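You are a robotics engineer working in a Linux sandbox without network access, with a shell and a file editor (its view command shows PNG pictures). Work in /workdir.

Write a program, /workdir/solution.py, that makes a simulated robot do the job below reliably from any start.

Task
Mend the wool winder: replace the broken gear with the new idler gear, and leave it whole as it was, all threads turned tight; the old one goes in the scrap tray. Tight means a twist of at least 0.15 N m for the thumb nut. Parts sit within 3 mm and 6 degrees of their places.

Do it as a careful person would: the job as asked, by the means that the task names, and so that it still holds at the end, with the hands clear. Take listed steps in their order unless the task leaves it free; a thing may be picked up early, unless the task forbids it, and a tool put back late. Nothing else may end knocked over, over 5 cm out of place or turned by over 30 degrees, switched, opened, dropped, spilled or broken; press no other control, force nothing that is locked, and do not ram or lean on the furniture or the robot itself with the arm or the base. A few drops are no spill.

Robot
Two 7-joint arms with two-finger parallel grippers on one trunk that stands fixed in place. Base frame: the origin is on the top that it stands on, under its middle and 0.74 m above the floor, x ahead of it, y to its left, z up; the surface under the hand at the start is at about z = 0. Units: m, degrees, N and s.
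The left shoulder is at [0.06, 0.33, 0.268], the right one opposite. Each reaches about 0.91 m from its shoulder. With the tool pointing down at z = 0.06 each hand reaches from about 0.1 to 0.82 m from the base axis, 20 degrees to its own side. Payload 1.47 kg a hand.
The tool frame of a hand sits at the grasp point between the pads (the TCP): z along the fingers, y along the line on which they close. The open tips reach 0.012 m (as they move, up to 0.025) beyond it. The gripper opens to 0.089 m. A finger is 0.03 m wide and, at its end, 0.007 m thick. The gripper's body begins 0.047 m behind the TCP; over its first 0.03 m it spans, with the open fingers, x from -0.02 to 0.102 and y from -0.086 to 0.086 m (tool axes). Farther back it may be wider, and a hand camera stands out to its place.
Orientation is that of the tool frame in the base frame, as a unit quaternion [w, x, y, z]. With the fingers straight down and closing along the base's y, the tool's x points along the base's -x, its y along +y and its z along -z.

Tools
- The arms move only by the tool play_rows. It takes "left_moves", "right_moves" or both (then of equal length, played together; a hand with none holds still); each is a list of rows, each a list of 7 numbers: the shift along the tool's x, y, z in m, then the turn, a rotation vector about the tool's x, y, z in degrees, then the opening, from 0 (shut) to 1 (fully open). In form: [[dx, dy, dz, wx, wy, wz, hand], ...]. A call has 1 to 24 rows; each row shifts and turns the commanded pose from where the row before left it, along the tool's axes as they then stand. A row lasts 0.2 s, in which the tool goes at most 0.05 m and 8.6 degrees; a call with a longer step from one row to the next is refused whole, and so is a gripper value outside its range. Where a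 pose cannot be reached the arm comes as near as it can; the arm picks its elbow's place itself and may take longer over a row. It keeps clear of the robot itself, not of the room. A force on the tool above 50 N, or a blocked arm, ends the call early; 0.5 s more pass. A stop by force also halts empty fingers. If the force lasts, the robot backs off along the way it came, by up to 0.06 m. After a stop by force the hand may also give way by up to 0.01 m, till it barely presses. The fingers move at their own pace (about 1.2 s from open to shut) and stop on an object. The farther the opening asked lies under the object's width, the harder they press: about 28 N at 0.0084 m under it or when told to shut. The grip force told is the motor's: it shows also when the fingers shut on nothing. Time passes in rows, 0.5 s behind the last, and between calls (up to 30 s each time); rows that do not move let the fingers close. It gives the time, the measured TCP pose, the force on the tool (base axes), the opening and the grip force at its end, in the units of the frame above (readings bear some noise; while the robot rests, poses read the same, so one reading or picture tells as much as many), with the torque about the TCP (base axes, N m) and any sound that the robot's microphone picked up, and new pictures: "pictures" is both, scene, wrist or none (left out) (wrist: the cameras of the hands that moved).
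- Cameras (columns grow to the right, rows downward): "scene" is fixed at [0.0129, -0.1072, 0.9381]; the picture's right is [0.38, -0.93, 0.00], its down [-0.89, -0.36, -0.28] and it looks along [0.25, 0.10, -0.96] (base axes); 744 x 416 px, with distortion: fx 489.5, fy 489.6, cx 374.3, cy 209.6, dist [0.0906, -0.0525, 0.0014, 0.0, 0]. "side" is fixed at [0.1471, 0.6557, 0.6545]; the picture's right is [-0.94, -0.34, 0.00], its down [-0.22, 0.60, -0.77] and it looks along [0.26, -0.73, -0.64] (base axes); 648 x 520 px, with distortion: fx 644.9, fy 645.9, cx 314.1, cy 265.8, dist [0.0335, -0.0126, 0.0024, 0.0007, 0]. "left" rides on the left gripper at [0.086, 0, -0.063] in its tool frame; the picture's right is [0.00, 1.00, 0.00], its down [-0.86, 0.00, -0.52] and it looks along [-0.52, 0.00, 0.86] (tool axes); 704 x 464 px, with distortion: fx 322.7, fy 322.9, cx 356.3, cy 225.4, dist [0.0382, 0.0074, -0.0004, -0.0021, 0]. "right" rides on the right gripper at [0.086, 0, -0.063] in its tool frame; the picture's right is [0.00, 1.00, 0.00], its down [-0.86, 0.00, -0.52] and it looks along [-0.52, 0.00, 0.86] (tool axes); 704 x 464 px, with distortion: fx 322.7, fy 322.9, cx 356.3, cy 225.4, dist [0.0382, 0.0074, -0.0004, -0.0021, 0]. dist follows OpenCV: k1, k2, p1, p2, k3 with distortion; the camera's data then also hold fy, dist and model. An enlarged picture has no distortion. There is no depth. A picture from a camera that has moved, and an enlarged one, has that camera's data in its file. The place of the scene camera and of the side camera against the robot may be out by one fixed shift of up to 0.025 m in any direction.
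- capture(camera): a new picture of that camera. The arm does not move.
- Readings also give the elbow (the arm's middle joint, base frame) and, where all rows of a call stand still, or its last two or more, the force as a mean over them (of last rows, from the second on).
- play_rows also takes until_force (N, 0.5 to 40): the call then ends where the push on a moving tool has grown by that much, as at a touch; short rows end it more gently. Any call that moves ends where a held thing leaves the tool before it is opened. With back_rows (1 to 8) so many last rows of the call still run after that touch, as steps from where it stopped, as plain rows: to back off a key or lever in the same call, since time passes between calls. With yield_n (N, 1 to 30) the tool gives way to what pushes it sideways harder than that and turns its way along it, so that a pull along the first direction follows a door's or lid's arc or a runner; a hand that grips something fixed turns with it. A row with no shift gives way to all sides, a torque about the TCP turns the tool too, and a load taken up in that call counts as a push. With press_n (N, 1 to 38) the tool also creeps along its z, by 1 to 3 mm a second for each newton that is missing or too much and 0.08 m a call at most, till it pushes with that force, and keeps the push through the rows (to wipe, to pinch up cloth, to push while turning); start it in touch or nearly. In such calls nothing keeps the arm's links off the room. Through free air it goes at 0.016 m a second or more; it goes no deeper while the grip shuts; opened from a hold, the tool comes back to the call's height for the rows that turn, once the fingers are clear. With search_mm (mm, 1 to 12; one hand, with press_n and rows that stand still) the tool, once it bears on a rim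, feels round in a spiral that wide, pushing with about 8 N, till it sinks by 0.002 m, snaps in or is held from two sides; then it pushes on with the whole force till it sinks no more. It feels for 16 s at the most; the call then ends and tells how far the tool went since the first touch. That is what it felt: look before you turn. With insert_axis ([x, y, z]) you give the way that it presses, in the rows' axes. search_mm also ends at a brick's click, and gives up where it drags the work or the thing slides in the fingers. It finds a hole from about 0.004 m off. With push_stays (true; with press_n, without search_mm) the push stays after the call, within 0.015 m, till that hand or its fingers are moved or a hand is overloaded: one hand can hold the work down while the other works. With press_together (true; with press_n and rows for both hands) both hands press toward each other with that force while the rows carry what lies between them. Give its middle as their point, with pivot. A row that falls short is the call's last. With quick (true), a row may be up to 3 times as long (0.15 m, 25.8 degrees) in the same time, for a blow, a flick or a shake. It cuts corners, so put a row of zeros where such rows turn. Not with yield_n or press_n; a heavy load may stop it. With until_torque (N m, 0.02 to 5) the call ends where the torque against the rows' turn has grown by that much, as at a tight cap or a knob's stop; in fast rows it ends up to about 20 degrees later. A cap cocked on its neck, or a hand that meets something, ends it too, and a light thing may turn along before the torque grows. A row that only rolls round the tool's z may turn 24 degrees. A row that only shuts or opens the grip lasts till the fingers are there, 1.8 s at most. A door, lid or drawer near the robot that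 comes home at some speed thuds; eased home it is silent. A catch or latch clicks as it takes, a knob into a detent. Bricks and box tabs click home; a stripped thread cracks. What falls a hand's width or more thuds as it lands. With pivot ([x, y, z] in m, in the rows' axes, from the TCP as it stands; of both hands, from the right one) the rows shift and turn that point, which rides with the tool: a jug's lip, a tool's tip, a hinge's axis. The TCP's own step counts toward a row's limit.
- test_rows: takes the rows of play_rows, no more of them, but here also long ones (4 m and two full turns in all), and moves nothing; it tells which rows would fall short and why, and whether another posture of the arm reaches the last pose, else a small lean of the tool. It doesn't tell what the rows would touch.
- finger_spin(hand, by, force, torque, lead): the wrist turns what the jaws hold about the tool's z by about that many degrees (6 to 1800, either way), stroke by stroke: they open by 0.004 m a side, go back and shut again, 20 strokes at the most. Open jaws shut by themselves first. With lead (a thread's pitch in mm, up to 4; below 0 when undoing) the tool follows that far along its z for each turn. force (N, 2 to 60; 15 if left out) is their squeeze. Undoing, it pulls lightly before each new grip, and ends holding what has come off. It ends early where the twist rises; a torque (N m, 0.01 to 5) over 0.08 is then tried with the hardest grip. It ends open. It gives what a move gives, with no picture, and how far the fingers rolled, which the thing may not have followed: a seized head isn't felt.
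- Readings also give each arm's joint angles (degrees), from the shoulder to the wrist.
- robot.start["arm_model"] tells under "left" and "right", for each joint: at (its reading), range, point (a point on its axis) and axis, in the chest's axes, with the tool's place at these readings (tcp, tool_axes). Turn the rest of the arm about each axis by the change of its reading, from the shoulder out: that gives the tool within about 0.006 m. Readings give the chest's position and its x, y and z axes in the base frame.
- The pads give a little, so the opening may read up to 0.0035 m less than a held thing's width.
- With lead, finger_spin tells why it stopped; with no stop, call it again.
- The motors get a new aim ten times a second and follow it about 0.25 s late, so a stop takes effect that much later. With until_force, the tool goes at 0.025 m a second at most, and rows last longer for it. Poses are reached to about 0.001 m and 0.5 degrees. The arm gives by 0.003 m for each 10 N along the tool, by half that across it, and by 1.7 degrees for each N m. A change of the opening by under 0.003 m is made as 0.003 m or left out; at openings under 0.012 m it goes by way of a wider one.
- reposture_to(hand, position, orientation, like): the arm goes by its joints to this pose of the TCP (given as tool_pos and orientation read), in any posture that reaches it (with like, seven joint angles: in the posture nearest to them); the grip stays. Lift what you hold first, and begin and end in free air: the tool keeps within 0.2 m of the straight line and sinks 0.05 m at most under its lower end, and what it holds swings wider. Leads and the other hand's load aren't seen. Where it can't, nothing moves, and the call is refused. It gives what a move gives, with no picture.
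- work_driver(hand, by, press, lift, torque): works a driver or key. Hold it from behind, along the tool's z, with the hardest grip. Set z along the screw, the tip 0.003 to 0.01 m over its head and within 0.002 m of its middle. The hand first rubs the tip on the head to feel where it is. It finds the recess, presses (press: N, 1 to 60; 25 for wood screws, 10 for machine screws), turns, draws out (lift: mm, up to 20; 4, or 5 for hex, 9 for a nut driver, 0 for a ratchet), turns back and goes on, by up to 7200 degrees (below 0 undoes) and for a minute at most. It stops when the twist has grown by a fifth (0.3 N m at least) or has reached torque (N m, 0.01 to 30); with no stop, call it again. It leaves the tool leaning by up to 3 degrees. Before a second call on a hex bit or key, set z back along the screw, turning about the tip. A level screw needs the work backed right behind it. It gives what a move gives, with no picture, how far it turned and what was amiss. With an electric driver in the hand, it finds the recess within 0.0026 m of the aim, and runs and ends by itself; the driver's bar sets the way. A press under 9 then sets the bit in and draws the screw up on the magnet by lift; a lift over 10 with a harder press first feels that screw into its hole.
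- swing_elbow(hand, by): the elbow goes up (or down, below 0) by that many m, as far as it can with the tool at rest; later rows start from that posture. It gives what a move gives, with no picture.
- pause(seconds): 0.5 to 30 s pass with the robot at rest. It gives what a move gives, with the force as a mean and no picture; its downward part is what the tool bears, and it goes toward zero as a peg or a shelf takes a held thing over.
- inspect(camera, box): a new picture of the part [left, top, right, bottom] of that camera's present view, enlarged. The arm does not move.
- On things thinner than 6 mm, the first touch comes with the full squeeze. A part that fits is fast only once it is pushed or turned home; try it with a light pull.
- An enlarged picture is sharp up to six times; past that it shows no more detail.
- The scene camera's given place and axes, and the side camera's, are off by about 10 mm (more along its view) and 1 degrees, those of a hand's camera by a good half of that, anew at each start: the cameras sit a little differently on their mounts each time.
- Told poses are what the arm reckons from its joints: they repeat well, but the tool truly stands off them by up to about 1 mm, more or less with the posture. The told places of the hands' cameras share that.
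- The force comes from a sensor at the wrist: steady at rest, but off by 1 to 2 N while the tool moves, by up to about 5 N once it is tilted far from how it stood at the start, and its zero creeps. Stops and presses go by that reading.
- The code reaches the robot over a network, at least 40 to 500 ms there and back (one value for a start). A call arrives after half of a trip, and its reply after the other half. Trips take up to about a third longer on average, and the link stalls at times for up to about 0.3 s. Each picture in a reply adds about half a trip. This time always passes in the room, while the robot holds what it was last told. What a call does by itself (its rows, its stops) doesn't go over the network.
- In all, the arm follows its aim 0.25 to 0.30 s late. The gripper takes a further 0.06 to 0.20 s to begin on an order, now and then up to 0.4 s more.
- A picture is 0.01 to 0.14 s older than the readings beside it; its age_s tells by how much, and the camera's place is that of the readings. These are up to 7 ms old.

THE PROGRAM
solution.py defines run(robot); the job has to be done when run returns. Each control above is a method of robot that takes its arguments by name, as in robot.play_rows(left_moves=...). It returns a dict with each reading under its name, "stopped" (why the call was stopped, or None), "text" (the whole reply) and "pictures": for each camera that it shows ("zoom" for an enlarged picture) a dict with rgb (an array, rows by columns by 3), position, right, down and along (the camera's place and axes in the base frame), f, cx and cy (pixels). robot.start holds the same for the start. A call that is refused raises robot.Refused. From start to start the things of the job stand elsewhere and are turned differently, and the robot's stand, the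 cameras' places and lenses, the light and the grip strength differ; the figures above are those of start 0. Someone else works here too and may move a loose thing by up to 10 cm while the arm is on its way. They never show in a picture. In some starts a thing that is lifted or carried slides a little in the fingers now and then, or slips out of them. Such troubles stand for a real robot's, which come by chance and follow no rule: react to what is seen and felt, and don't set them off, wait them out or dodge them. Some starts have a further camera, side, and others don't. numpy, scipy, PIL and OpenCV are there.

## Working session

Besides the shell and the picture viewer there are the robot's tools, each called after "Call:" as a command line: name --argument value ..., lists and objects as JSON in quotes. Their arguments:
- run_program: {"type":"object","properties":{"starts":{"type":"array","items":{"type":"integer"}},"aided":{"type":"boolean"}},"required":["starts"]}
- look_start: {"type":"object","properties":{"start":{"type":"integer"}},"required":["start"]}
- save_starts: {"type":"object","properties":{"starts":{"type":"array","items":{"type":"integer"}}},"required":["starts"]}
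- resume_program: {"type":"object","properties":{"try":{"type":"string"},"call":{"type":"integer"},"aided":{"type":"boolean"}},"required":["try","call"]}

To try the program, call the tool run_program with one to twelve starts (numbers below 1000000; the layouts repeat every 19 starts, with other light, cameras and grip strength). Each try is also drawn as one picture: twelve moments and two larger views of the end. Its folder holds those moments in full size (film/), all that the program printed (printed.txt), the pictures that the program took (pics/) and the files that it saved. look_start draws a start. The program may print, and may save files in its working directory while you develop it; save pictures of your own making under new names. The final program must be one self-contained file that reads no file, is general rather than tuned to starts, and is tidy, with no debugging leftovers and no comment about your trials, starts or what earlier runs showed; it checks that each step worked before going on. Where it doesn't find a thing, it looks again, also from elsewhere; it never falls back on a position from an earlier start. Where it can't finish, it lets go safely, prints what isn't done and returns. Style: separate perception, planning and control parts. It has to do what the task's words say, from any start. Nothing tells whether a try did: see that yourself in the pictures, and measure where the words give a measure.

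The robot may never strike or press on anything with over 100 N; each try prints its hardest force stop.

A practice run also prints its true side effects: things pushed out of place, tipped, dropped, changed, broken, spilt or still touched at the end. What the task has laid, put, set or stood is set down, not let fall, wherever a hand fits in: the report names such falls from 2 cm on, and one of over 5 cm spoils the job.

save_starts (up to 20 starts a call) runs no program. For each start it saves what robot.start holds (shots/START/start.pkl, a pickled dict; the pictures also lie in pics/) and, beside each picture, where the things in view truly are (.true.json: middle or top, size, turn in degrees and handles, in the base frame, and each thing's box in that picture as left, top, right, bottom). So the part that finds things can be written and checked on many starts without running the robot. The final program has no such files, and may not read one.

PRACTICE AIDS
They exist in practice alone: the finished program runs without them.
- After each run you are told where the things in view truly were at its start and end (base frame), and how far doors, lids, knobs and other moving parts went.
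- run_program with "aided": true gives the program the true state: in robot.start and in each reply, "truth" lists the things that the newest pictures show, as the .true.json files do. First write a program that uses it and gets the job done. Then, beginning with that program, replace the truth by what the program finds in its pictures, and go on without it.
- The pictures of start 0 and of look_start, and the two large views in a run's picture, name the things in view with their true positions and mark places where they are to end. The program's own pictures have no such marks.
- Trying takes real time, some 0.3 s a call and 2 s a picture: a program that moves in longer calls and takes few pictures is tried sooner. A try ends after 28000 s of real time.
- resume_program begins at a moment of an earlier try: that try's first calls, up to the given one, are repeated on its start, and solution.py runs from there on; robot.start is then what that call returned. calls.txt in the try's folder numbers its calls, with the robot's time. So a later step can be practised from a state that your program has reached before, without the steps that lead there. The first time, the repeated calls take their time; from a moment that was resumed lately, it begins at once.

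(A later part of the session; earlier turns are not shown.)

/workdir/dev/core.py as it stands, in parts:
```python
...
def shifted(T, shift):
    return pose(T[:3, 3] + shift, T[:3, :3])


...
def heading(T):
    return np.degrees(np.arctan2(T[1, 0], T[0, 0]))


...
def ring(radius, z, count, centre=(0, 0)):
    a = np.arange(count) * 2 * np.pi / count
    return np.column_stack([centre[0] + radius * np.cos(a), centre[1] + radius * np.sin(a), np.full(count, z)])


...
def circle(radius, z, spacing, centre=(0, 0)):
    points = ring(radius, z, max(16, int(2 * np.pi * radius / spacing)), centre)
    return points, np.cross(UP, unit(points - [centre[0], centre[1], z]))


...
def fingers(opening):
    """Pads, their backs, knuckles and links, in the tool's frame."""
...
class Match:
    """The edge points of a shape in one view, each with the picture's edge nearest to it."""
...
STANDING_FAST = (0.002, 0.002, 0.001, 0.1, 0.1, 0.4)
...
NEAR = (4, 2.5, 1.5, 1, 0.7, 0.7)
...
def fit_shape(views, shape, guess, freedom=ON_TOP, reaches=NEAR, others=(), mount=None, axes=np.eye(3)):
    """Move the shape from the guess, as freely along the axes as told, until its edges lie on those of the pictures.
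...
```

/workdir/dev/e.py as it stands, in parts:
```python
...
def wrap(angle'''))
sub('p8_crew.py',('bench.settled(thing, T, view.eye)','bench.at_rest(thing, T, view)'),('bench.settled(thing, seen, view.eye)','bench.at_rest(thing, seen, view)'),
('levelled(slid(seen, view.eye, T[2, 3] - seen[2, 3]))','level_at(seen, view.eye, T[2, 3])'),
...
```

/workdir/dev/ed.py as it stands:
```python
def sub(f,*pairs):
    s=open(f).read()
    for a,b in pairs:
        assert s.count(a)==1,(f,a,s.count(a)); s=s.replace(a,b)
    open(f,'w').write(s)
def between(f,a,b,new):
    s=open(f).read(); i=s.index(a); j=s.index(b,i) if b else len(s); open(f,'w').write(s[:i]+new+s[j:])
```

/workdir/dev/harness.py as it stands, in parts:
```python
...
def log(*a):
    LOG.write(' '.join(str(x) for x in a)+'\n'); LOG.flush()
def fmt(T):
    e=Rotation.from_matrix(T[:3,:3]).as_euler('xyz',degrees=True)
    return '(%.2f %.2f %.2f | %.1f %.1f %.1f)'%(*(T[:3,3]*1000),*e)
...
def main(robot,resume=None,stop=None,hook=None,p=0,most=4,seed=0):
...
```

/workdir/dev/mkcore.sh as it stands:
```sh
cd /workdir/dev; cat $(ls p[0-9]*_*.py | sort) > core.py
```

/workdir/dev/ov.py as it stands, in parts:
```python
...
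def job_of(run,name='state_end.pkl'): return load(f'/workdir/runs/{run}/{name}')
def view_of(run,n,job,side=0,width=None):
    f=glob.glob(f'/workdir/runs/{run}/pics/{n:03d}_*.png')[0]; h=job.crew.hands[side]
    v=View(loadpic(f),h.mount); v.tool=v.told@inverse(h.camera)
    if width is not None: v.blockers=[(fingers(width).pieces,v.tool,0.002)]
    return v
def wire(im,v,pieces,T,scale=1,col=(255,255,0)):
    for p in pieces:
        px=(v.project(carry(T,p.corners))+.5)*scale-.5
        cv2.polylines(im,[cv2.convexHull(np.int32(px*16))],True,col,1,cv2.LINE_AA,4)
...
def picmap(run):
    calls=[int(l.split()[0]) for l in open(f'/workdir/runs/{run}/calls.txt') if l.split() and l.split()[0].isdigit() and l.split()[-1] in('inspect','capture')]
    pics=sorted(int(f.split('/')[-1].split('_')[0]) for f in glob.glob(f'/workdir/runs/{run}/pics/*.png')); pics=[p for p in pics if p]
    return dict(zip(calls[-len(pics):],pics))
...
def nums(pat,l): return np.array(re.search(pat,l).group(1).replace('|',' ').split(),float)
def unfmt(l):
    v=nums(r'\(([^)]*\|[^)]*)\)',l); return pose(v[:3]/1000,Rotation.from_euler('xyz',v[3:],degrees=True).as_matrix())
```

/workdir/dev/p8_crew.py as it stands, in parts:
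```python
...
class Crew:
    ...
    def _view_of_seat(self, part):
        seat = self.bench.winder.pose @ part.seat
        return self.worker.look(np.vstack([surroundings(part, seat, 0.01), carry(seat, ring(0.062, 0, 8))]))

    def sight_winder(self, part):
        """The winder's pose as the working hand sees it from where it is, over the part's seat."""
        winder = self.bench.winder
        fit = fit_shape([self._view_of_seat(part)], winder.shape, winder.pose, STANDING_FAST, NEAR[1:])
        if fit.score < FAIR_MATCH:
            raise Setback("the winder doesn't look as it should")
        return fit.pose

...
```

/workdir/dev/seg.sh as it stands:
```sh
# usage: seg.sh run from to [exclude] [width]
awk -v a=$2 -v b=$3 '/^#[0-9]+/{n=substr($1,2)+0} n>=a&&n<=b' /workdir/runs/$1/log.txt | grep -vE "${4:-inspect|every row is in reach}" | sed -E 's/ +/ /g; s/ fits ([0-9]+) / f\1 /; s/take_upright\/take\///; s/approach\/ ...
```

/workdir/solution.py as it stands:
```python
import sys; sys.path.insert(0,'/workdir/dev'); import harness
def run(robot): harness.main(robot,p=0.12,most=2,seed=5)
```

```bash
cd /workdir; cp dev/core.py solution.py; sh dev/seg.sh 065_start3022 0 40 "inspect|every row|test_rows|rank|capture" 200 | grep -v "^#" | cut -c1-170 | head -24; echo; sh dev/seg.sh 065_start3021 176 181 "inspect|every row|rank" 200 | cut -c1-190|tail -7;  sh dev/seg.sh 065_start3023 199 204 "inspect|every row|rank" 200 | cut -c1-190|tail -7; python3 - <<'E'
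import sys,os; sys.path.insert(0,'/workdir/dev')
from ov import *
run='065_start3022'; job=job_of(run); pm=picmap(run); print(pm)
W=job.bench.winder; ims=[]
for c in [c for c in sorted(pm) if c<38][-1:]+sorted(pm)[1:2]:
    v=view_of(run,pm[c],job,0,0.051); im=v.rgb[...,::-1].copy(); m=Match(v,W.shape,W.pose,[],0.002)
    for p in m.pixels: cv2.circle(im,tuple(np.int32(np.round(p))),1,(0,255,255),-1)
    ims.append(cv2.resize(im,(704,464)))
cv2.imwrite('dev/m.png',np.hstack(ims))
E
```

```text
=== step 0 look over the bench call 0 real 0 cpu 0
 cand winder [(319, 45, 90)] 1.1s
 rec winder OK (317.60 45.38 -1.55 | 0.1 0.4 89.5) d [-1.8 -0.02 -1.55 -0.36 0.08 -0.52] score 0.77 n 1540 tint 0.65 f1 0.2s mid [317.66 39.47 75.26] T[315. 47. 24.] yaw 
 rec winder OK (318.67 47.18 -2.27 | -0.3 0.1 89.5) d [-0.02 0.7 -2.27 -0.15 -0.25 -0.03] score 0.83 n 1541 tint 0.80 f1 0.2s mid [318.28 40.98 74.51] T[315. 47. 24.] yaw
 rec winder OK (316.97 42.11 -0.35 | 0.2 0.1 89.5) d [-1.73 -0.37 -0.35 -0.07 0.2 0.05] score 0.83 n 1528 tint 0.79 f1 0.2s mid [317.18 35.81 76.42] T[315. 47. 24.] yaw -
 rec winder OK (311.33 42.44 -0.36 | 0.4 0.0 89.6) d [ 0.63 -0.04 -0.36 -0.01 0.35 0.1 ] score 0.89 n 1534 tint 0.72 f1 0.2s mid [311.75 36.05 76.4 ] T[315. 47. 24.] yaw 
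 rec winder OK (310.94 47.67 -0.99 | 0.4 -0.1 89.7) d [ 0.25 1.19 -0.99 0.11 0.45 0.26] score 0.82 n 1342 tint 0.81 f1 0.2s mid [311.51 41.13 75.76] T[315. 47. 24.] yaw -
 fit winder (314.61 45.09 0.00 | 0.0 0.0 89.1) score 0.85 n 5955 mount [-0.76 -1.19 -2.73 0.18 -0.22 0.43]
 cand scrap tray [(68, 324, 0), (-8, -8, 22), (499, 199, 0), (226, 489, 0), (315, 114, 0), (-74, 337, 7)] 0.3s
 rec scrap tray NO (66.99 325.24 0.00 | 0.0 0.0 1.2) d [-0.72 1.09 0. 0. 0. 1.2 ] score 0.16 n 130 tint 0.70 f1 0.0s mid [ 66.99 325.24 9. ] T[ 295. -158. 9.] yaw -56.0 t
 rec scrap tray NO (-7.98 -8.23 0.00 | 0.0 0.0 22.5) d [0. 0. 0. 0. 0. 0.] score 0.10 n 7 tint 0.53 f1 0.0s mid [-7.98 -8.23 9. ] T[ 295. -158. 9.] yaw -56.0 tilt 0
 rec scrap tray NO (498.98 200.02 0.00 | 0 0.0 2.2) d [ 0.15 0.92 0. -0. 0. 2.19] score 0.19 n 130 tint 0.74 f1 0.0s mid [498.98 200.02 9. ] T[ 295. -158. 9.] yaw -56.0 t
 cand new gear [(225, 129, 7), (197, 455, 7), (471, 227, 7), (-1, -61, 15), (342, 143, 15), (23, 17, 0)] 0.2s
 rec new gear OK (224.74 127.85 0.42 | -0.2 0.1 1.9) d [ 0.09 -0. 0.42 -0.24 0.09 1.89] score 0.91 n 164 tint 0.47 f1 0.0s mid [224.75 127.88 6.42] T[226. 130. 6.] yaw 14
 fit winder (224.75 127.87 0.13 | 0 0.0 1.9) score 0.91 n 164 mount 
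 fit winder (224.74 127.85 0.42 | -0.2 0.1 1.9) score 0.91 n 164 mount 
 cand scrap tray [(295, -159, 38), (68, -327, 53), (529, -123, 7), (315, -34, 0), (-40, -356, 22)] 0.3s
 rec scrap tray OK (295.55 -159.67 -0.00 | 0 0.0 33.2) d [ 0.25 -0.79 -0. -0. 0. -4.3 ] score 0.93 n 252 tint 0.74 f1 0.0s mid [ 295.55 -159.67 9. ] T[ 295. -158. 9.] yaw
=== step 1 take off the cone call 33 real 88 cpu 5
 fit winder (315.71 45.37 1.20 | 0.0 0.0 88.9) score 0.32 n 924 mount 
PRINT Setback: the winder doesn't look as it should.
 fit winder (315.72 44.95 0.39 | 0.0 0.0 89.0) score 0.28 n 930 mount 
PRINT Setback: the winder doesn't look as it should.

=== step 7 fit the bridge plate call 176 real 689 cpu 10
#178 363s fit/pick_up/go r (341.10 -247.80 88.00 | -0.2 -0.2 -135.6) F [0.1 0.2 0.8] Tz 0.000 w 47.9/0 j3 20 j7 -37
 rec bridge plate OK (333.08 -255.68 0.45 | 0.0 0 44.5) d [-0.04 0.16 0.55 0. -0. -0.01] score 0.84 n 323 tint 0.97 f1 0.0s mid [ 341.63 -247.26 4.86] T[ 342. -246. 5.] yaw -135.0 tilt 0
 MOVED bridge plate [0.342, -0.246, 0.005] -135.0 -> [0.326, -0.315, 0.004] -139.0 0
#180 367s fit/pick_up/grasp/come_down/go r (342.20 -248.00 32.20 | 0.5 -0.1 -135.5) F [-1.1 0. 2.2] Tz -0.020 w 47.9/0 j3 23 j7 -32 TOUCH
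PRINT Setback: the right hand was stopped: stopped in row 16 (right hand): the force on the tool changed by as much as was asked; the commanded pose now lies on the row's line, as far along 
#181 370s back_off/let_go r (341.80 -247.30 91.70 | 0.5 -0.1 -135.6) F [-0.2 0.1 0.1] Tz 0.000 w 47.9/0 j3 20 j7 -36
 rec thumb nut OK (327.56 148.67 -0.26 | 0.0 0.0 135.4) d [-2. 0.32 -0.26 -0.01 -0. 0.14] score 0.85 n 177 tint 0.81 f1 0.0s mid [327.56 148.68 6.69] T[330. 149. 7.] yaw 37.0 tilt 0
#201 374s fit/pick_up/go r (225.90 90.20 87.00 | 0 -0.3 -117.2) F [ 0.1 -0.1 0.3] Tz 0.000 w 48.0/0 j3 23 j7 10
 rec bridge plate OK (209.82 56.44 0.84 | 0.0 0.0 63.0) d [ 0.78 1.26 0.94 -0.04 0.02 0.2 ] score 0.82 n 326 tint 0.95 f1 0.0s mid [215.28 67.13 5.23] T[217. 68. 5.] yaw -117.0 tilt 0
 MOVED bridge plate [0.217, 0.068, 0.005] -117.0 -> [0.229, 0.153, 0.004] -117.0 0
#203 378s fit/pick_up/grasp/come_down/go r (227.70 90.90 31.90 | -0.1 -0.2 -117.2) F [ 0.2 -0.8 1.3] Tz 0.010 w 48.0/0 j3 21 j7 14 TOUCH
PRINT Setback: the right hand was stopped: stopped in row 16 (right hand): the force on the tool changed by as much as was asked; the commanded pose now lies on the row's line, as far along 
#204 381s back_off/let_go r (227.40 91.10 91.90 | 0 -0.3 -117.2) F [ 0. -0.2 0.1] Tz 0.000 w 48.0/0 j3 24 j7 10
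{7: 8, 10: 12, 13: 15, 16: 19, 19: 22, 23: 27, 24: 28, 25: 29, 26: 30, 27: 31, 31: 37, 32: 38, 33: 39, 37: 43, 40: 47, 43: 50, 46: 53, 49: 56, 52: 60, 55: 63}
```

View /workdir/dev/m.png

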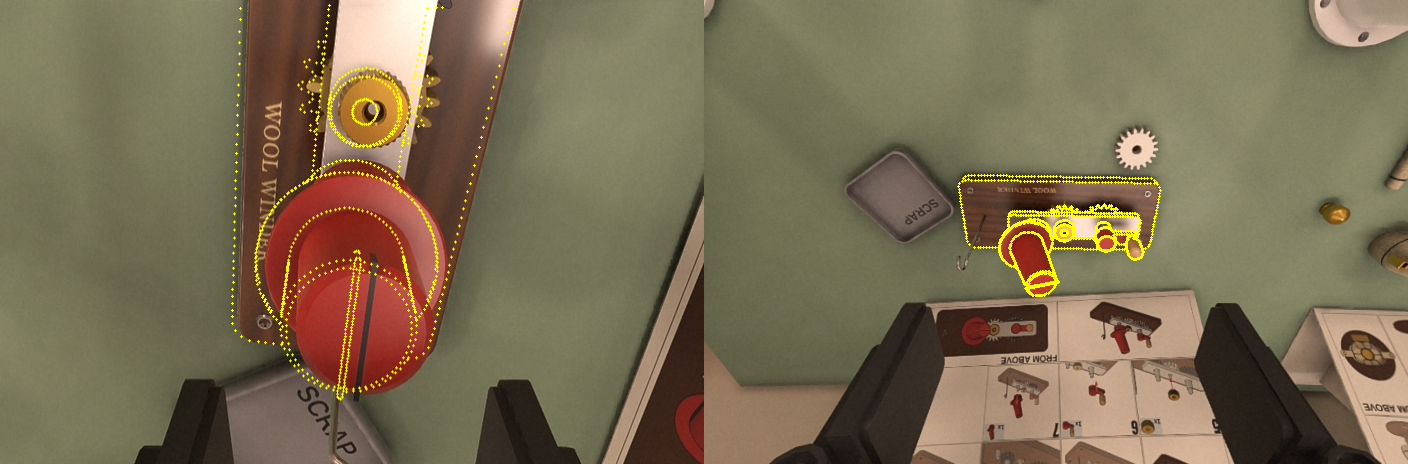

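```bash
cd /workdir/dev; cat > t32.py <<'E'
from ov import *
import os
rows=[]
for run in sorted(os.listdir('/workdir/runs')):
    f=f'/workdir/runs/{run}/log.txt'
    if not (run[:3]>='036' and os.path.exists(f) and os.path.exists(f'/workdir/runs/{run}/state00.pkl')): continue
    cal=None; S=[]; last=''; tr=None
    for l in open(f):
        if l.startswith('#'): last=l
        if 'rec winder' in l and 'TRUE' in l: tr=nums(r'TRUE \[([^]]*)\]',l)
        if 'fit winder' in l and 'mount [' in l and cal is None: cal=unfmt(l); m=nums(r'mount \[([^]]*)\]',l)
        elif 'fit winder' in l and 'sight_winder' in last: S.append((unfmt(l),float(re.search(r'score (\S+)',l)[1])))
    if cal is None or not S or tr is None: continue
    d=np.array([(T[:3,3]-cal[:3,3])*1000 for T,_ in S]); e=np.array([T[:2,3]*1000-tr[:2] for T,_ in S])
    print(run[4:],'cal err',cal[:2,3]*1000-tr[:2],'yaw %.1f'%heading(cal),'mount',m,'sight-cal',np.median(d,axis=0),'min score %.2f'%min(s for _,s in S))
E
python3 t32.py | sed 's/  */ /g' | tail -42
```

```text
start8 cal err [-0.25 -0.94] yaw 89.7 mount [ 1.92 0.2 6.96 0.24 -0.29 -0.38] sight-cal [1.65 1.14 0.2 ] min score 0.77
start11 cal err [ 1.37 -0.59] yaw 89.4 mount [ 0.44 1.75 -9.54 -0.07 -0.09 0.07] sight-cal [0.88 0.31 0.44] min score 0.75
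start19 cal err [-0.02 0.17] yaw 89.7 mount [-0.02 -2.64 -0.94 -0.13 0.37 0.4 ] sight-cal [ 0.37 0.18 -0.12] min score 0.72
start20 cal err [ 0.47 -0.44] yaw 89.7 mount [-3.32 -3.28 8.86 0.04 -0.25 0.37] sight-cal [1.08 0.47 0.56] min score 0.77
start22 cal err [-0.6 1.54] yaw 90.2 mount [ 2.22 -1.95 -2.89 0.24 0.16 -0.28] sight-cal [ 0.14 -0.52 0.19] min score 0.73
start23 cal err [1.01 0.96] yaw 89.5 mount [-2.72 -4.42 -3.59 -0.28 0.48 0.39] sight-cal [ 0.69 -0.37 -0.01] min score 0.69
start28 cal err [-0.29 -0.28] yaw 90.1 mount [ 2.31 -0.1 -14.15 0.22 -0.35 -0.49] sight-cal [0.18 0.06 0.85] min score 0.77
start31 cal err [ 0.46 -0.94] yaw 90.3 mount [-0.45 -0.6 -2.17 -0.48 0.32 0.13] sight-cal [-0.72 0.55 0.01] min score 0.77
start32 cal err [-0.8 -0.46] yaw 90.3 mount [-0.25 2.81 10.77 -0.12 -0.03 -0.11] sight-cal [-0.77 0.71 0.03] min score 0.72
start34 cal err [ 1.12 -0.81] yaw 90.0 mount [ 1.71 -0.16 -3.81 0.4 -0.24 -0.11] sight-cal [-0.32 0.25 0.67] min score 0.60
start37 cal err [1.74 0.77] yaw 90.4 mount [-3.35 -2.28 12.23 -0.31 -0.48 0.08] sight-cal [-1.63 -0.28 0.27] min score 0.68
start7 cal err [-0.19 -0.45] yaw 89.5 mount [-4.2 -7.3 -2.69 -0.28 -0.35 0.59] sight-cal [ 0.72 -0.18 0.57] min score 0.80
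start8 cal err [ 77.02 227.59] yaw 89.6 mount [-3. 3.91 -0.91 0.5 0.04 0.18] sight-cal [0.74 0.31 0.38] min score 0.80
start1005 cal err [0.45 0.83] yaw 90.3 mount [ 2.33 -0.96 12.65 -0.16 0.36 -0.02] sight-cal [-0.73 -0.41 0.12] min score 0.78
start1007 cal err [-0.08 -1.72] yaw 89.8 mount [-1. 2.94 8.75 -0.27 -0.16 0.16] sight-cal [ 0.38 0.57 -0.09] min score 0.79
start1008 cal err [ 0.51 -0.06] yaw 90.3 mount [-1.91 4.87 2.04 0.66 0.47 0.24] sight-cal [-0.83 0.83 0.21] min score 0.76
start1009 cal err [-0.23 -1.03] yaw 89.7 mount [-0.38 -2.99 -4.15 -0. -0.07 -0.08] sight-cal [ 0.87 0.09 -0.13] min score 0.78
start3001 cal err [ 0.11 -0.98] yaw 90.0 mount [ 5.12 2.79 -13.54 0.25 0. -0.54] sight-cal [0.41 0.19 0.47] min score 0.77
start3002 cal err [ 1.55 -1.44] yaw 90.0 mount [ 1.84 -0.9 -1.06 -0.38 0.06 0.13] sight-cal [-0.34 0.46 -0.03] min score 0.77
start3003 cal err [0.06 0.08] yaw 89.9 mount [-4.23 0.37 -8.33 0.12 -0.47 0.05] sight-cal [ 0.74 0.03 -0.49] min score 0.82
start3004 cal err [-1.38 0.31] yaw 90.2 mount [ 1.13 0.99 3.24 0.22 0.04 -0.06] sight-cal [ 0.31 -0.62 0.08] min score 0.79
start3005 cal err [-0.17 -0.35] yaw 89.9 mount [ 1.05 -0.34 -1.83 -0.04 -0.44 -0.34] sight-cal [-0.13 0.42 0.23] min score 0.71
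start3006 cal err [ 0.46 -1.05] yaw 89.9 mount [ 0.96 0.01 -2.86 -0.02 -0.65 -0.26] sight-cal [0.15 0.17 0.23] min score 0.83
start3007 cal err [ 0.52 -0.18] yaw 89.6 mount [ 1.45 3.4 5. 0.14 -0.52 -0.17] sight-cal [1.36 0.06 1.01] min score 0.78
start3008 cal err [-0.3 0.93] yaw 90.2 mount [ 4.69 4.6 -16.47 -0.31 0.04 -0.32] sight-cal [-0.8 -0.15 0.29] min score 0.75
start3009 cal err [-0.57 -0.86] yaw 89.3 mount [-2.59 1.08 -7.08 0.21 -0.22 0.52] sight-cal [2.03 0.01 0.46] min score 0.67
start3010 cal err [ 75.74 228.14] yaw 89.9 mount [-3.14 -0.65 11.11 0.11 0.16 0.12] sight-cal [0.63 0.39 0.45] min score 0.77
start3011 cal err [-1.15 0.26] yaw 90.0 mount [2.08 3.32 5.26 0.32 0.55 0.14] sight-cal [1.18 0. 0.29] min score 0.59
start3012 cal err [1.16 1.21] yaw 89.3 mount [ 1.63 -3.97 0.4 0.22 -0.5 0.01] sight-cal [ 1.22 -0.74 0.41] min score 0.75
start3013 cal err [-0.02 0.51] yaw 89.5 mount [-2.6 -1.91 5.03 -0.2 0.01 0.38] sight-cal [1.46 0.4 0.67] min score 0.90
start3014 cal err [-14.37 208.84] yaw 89.5 mount [ 3.19 1.77 -3.66 0.49 0.1 -0.04] sight-cal [1.13 0.3 0.44] min score 0.75
start3015 cal err [-0.99 -0.12] yaw 89.8 mount [-1.55 -0.84 5.92 -0.01 -0.11 0.26] sight-cal [0.62 0.45 0.42] min score 0.79
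start3016 cal err [ 0.7 -0.85] yaw 90.4 mount [ 4.4 4.65 -6.07 -0.07 0.61 0.03] sight-cal [-0.61 -0.62 1.07] min score 0.64
start3017 cal err [-0.65 -0.68] yaw 89.7 mount [ -0.57 -3.18 -13.06 -0.01 -0.22 -0.03] sight-cal [0.9 0.35 0.46] min score 0.78
start3018 cal err [ 0.57 -0.93] yaw 89.5 mount [-2.2 -1.8 3.36 0.06 -0.76 -0.31] sight-cal [ 1.2 -0.35 0.41] min score 0.87
start3019 cal err [-0.91 -1.61] yaw 89.7 mount [ 7.57 -3.01 -1.52 -0.21 0.64 -0.39] sight-cal [0.49 0.12 0.17] min score 0.77
start3020 cal err [0.38 0.26] yaw 89.9 mount [ -1.1 0.33 -16.02 0.67 0.19 0.35] sight-cal [ 0.19 -0.25 0.32] min score 0.77
start3021 cal err [-0.12 -0.5 ] yaw 89.8 mount [ 0.53 -0.11 -7.86 0.12 0.2 0.1 ] sight-cal [ 0.23 -0.03 -0.17] min score 0.79
start3022 cal err [-0.39 -1.91] yaw 89.1 mount [-0.76 -1.19 -2.73 0.18 -0.22 0.43] sight-cal [ 1.08 -0.09 0.39] min score 0.26
start3023 cal err [-0.67 -0.86] yaw 90.2 mount [-1.83 -5.44 -2.2 0.02 0.27 0.4 ] sight-cal [-0.52 -0.12 0.2 ] min score 0.77
start3024 cal err [0.05 0.91] yaw 90.1 mount [-0.63 -5.25 -9.75 -0.44 -0.23 -0.23] sight-cal [-0.79 -0.06 -0.15] min score 0.75
```

```bash
cd /workdir/dev; python3 - <<'E'
from ed import sub
sub('p8_crew.py',('''        winder = self.bench.winder
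        fit = fit_shape([self._view_of_seat(part)], winder.shape, winder.pose, STANDING_FAST, NEAR[1:])
        if fit''','''        winder, view = self.bench.winder, self._view_of_seat(part)
        guesses = [winder.pose] + [shifted(winder.pose, shift) for shift in ring(0.0035, 0, 8)]
        fit = max((fit_shape([view], winder.shape, guess, STANDING_FAST, NEAR[1:]) for guess in guesses),
                  key=lambda fit: fit.score)
        if fit'''))
E
sh mkcore.sh; cat > t33.py <<'E'
from ov import *
import time
run='065_start3022'; job=job_of(run); W=job.bench.winder
v=view_of(run,43,job,0,0.051); t=time.time()
for g in [W.pose]+[shifted(W.pose,s) for s in ring(0.0035,0,8)]:
    f=fit_shape([v],W.shape,g,STANDING_FAST,NEAR[1:]); print(fmt(f.pose),'%.2f'%f.score)
print(time.time()-t)
# fingers against the picture
h=job.crew.worker; v=view_of(run,12,job,0); im=cv2.resize(v.rgb[...,::-1],None,fx=2,fy=2,interpolation=cv2.INTER_CUBIC)
wire(im,v,fingers(0.0888).pieces[:2],v.tool,2); cv2.imwrite('m.png',im[540:,200:1250])
E
python3 t33.py
```

```text
(315.71 45.37 1.20 | 0.0 0.0 88.9) 0.32
(317.39 45.21 0.67 | 0.3 0.1 89.1) 0.88
(317.39 45.22 0.69 | 0.3 0.1 89.1) 0.88
(315.30 48.34 -0.49 | -0.1 -0.0 88.8) 0.26
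(312.10 47.24 -0.54 | 0.0 0.0 89.3) 0.20
(311.18 45.14 0.12 | -0.0 0.0 89.2) 0.17
(312.03 42.16 -0.11 | 0.0 0.0 89.2) 0.20
(315.15 41.43 -0.00 | -0.0 -0.0 88.9) 0.24
(317.39 45.20 0.66 | 0.3 0.1 89.1) 0.88
0.6420743465423584
```

View /workdir/dev/m.png

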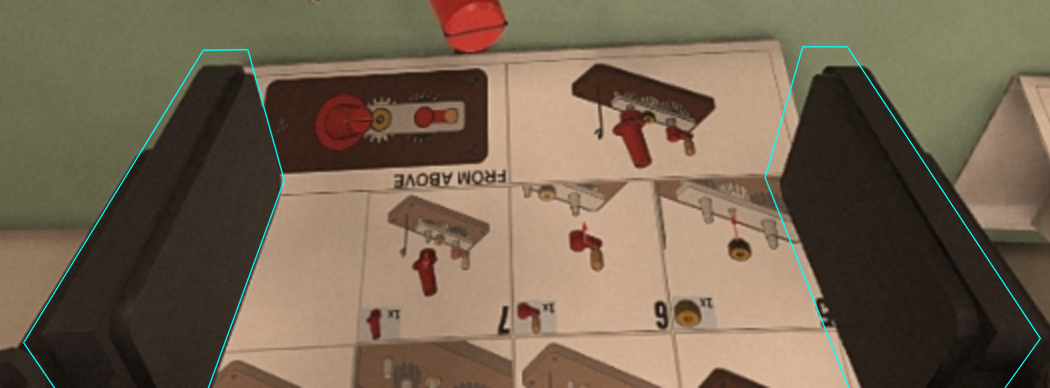

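```bash
cd /workdir; cat > solution.py <<'E'
import sys; sys.path.insert(0,'/workdir/dev'); import harness
def run(robot): harness.main(robot)
E
```

```text
(no output)
```

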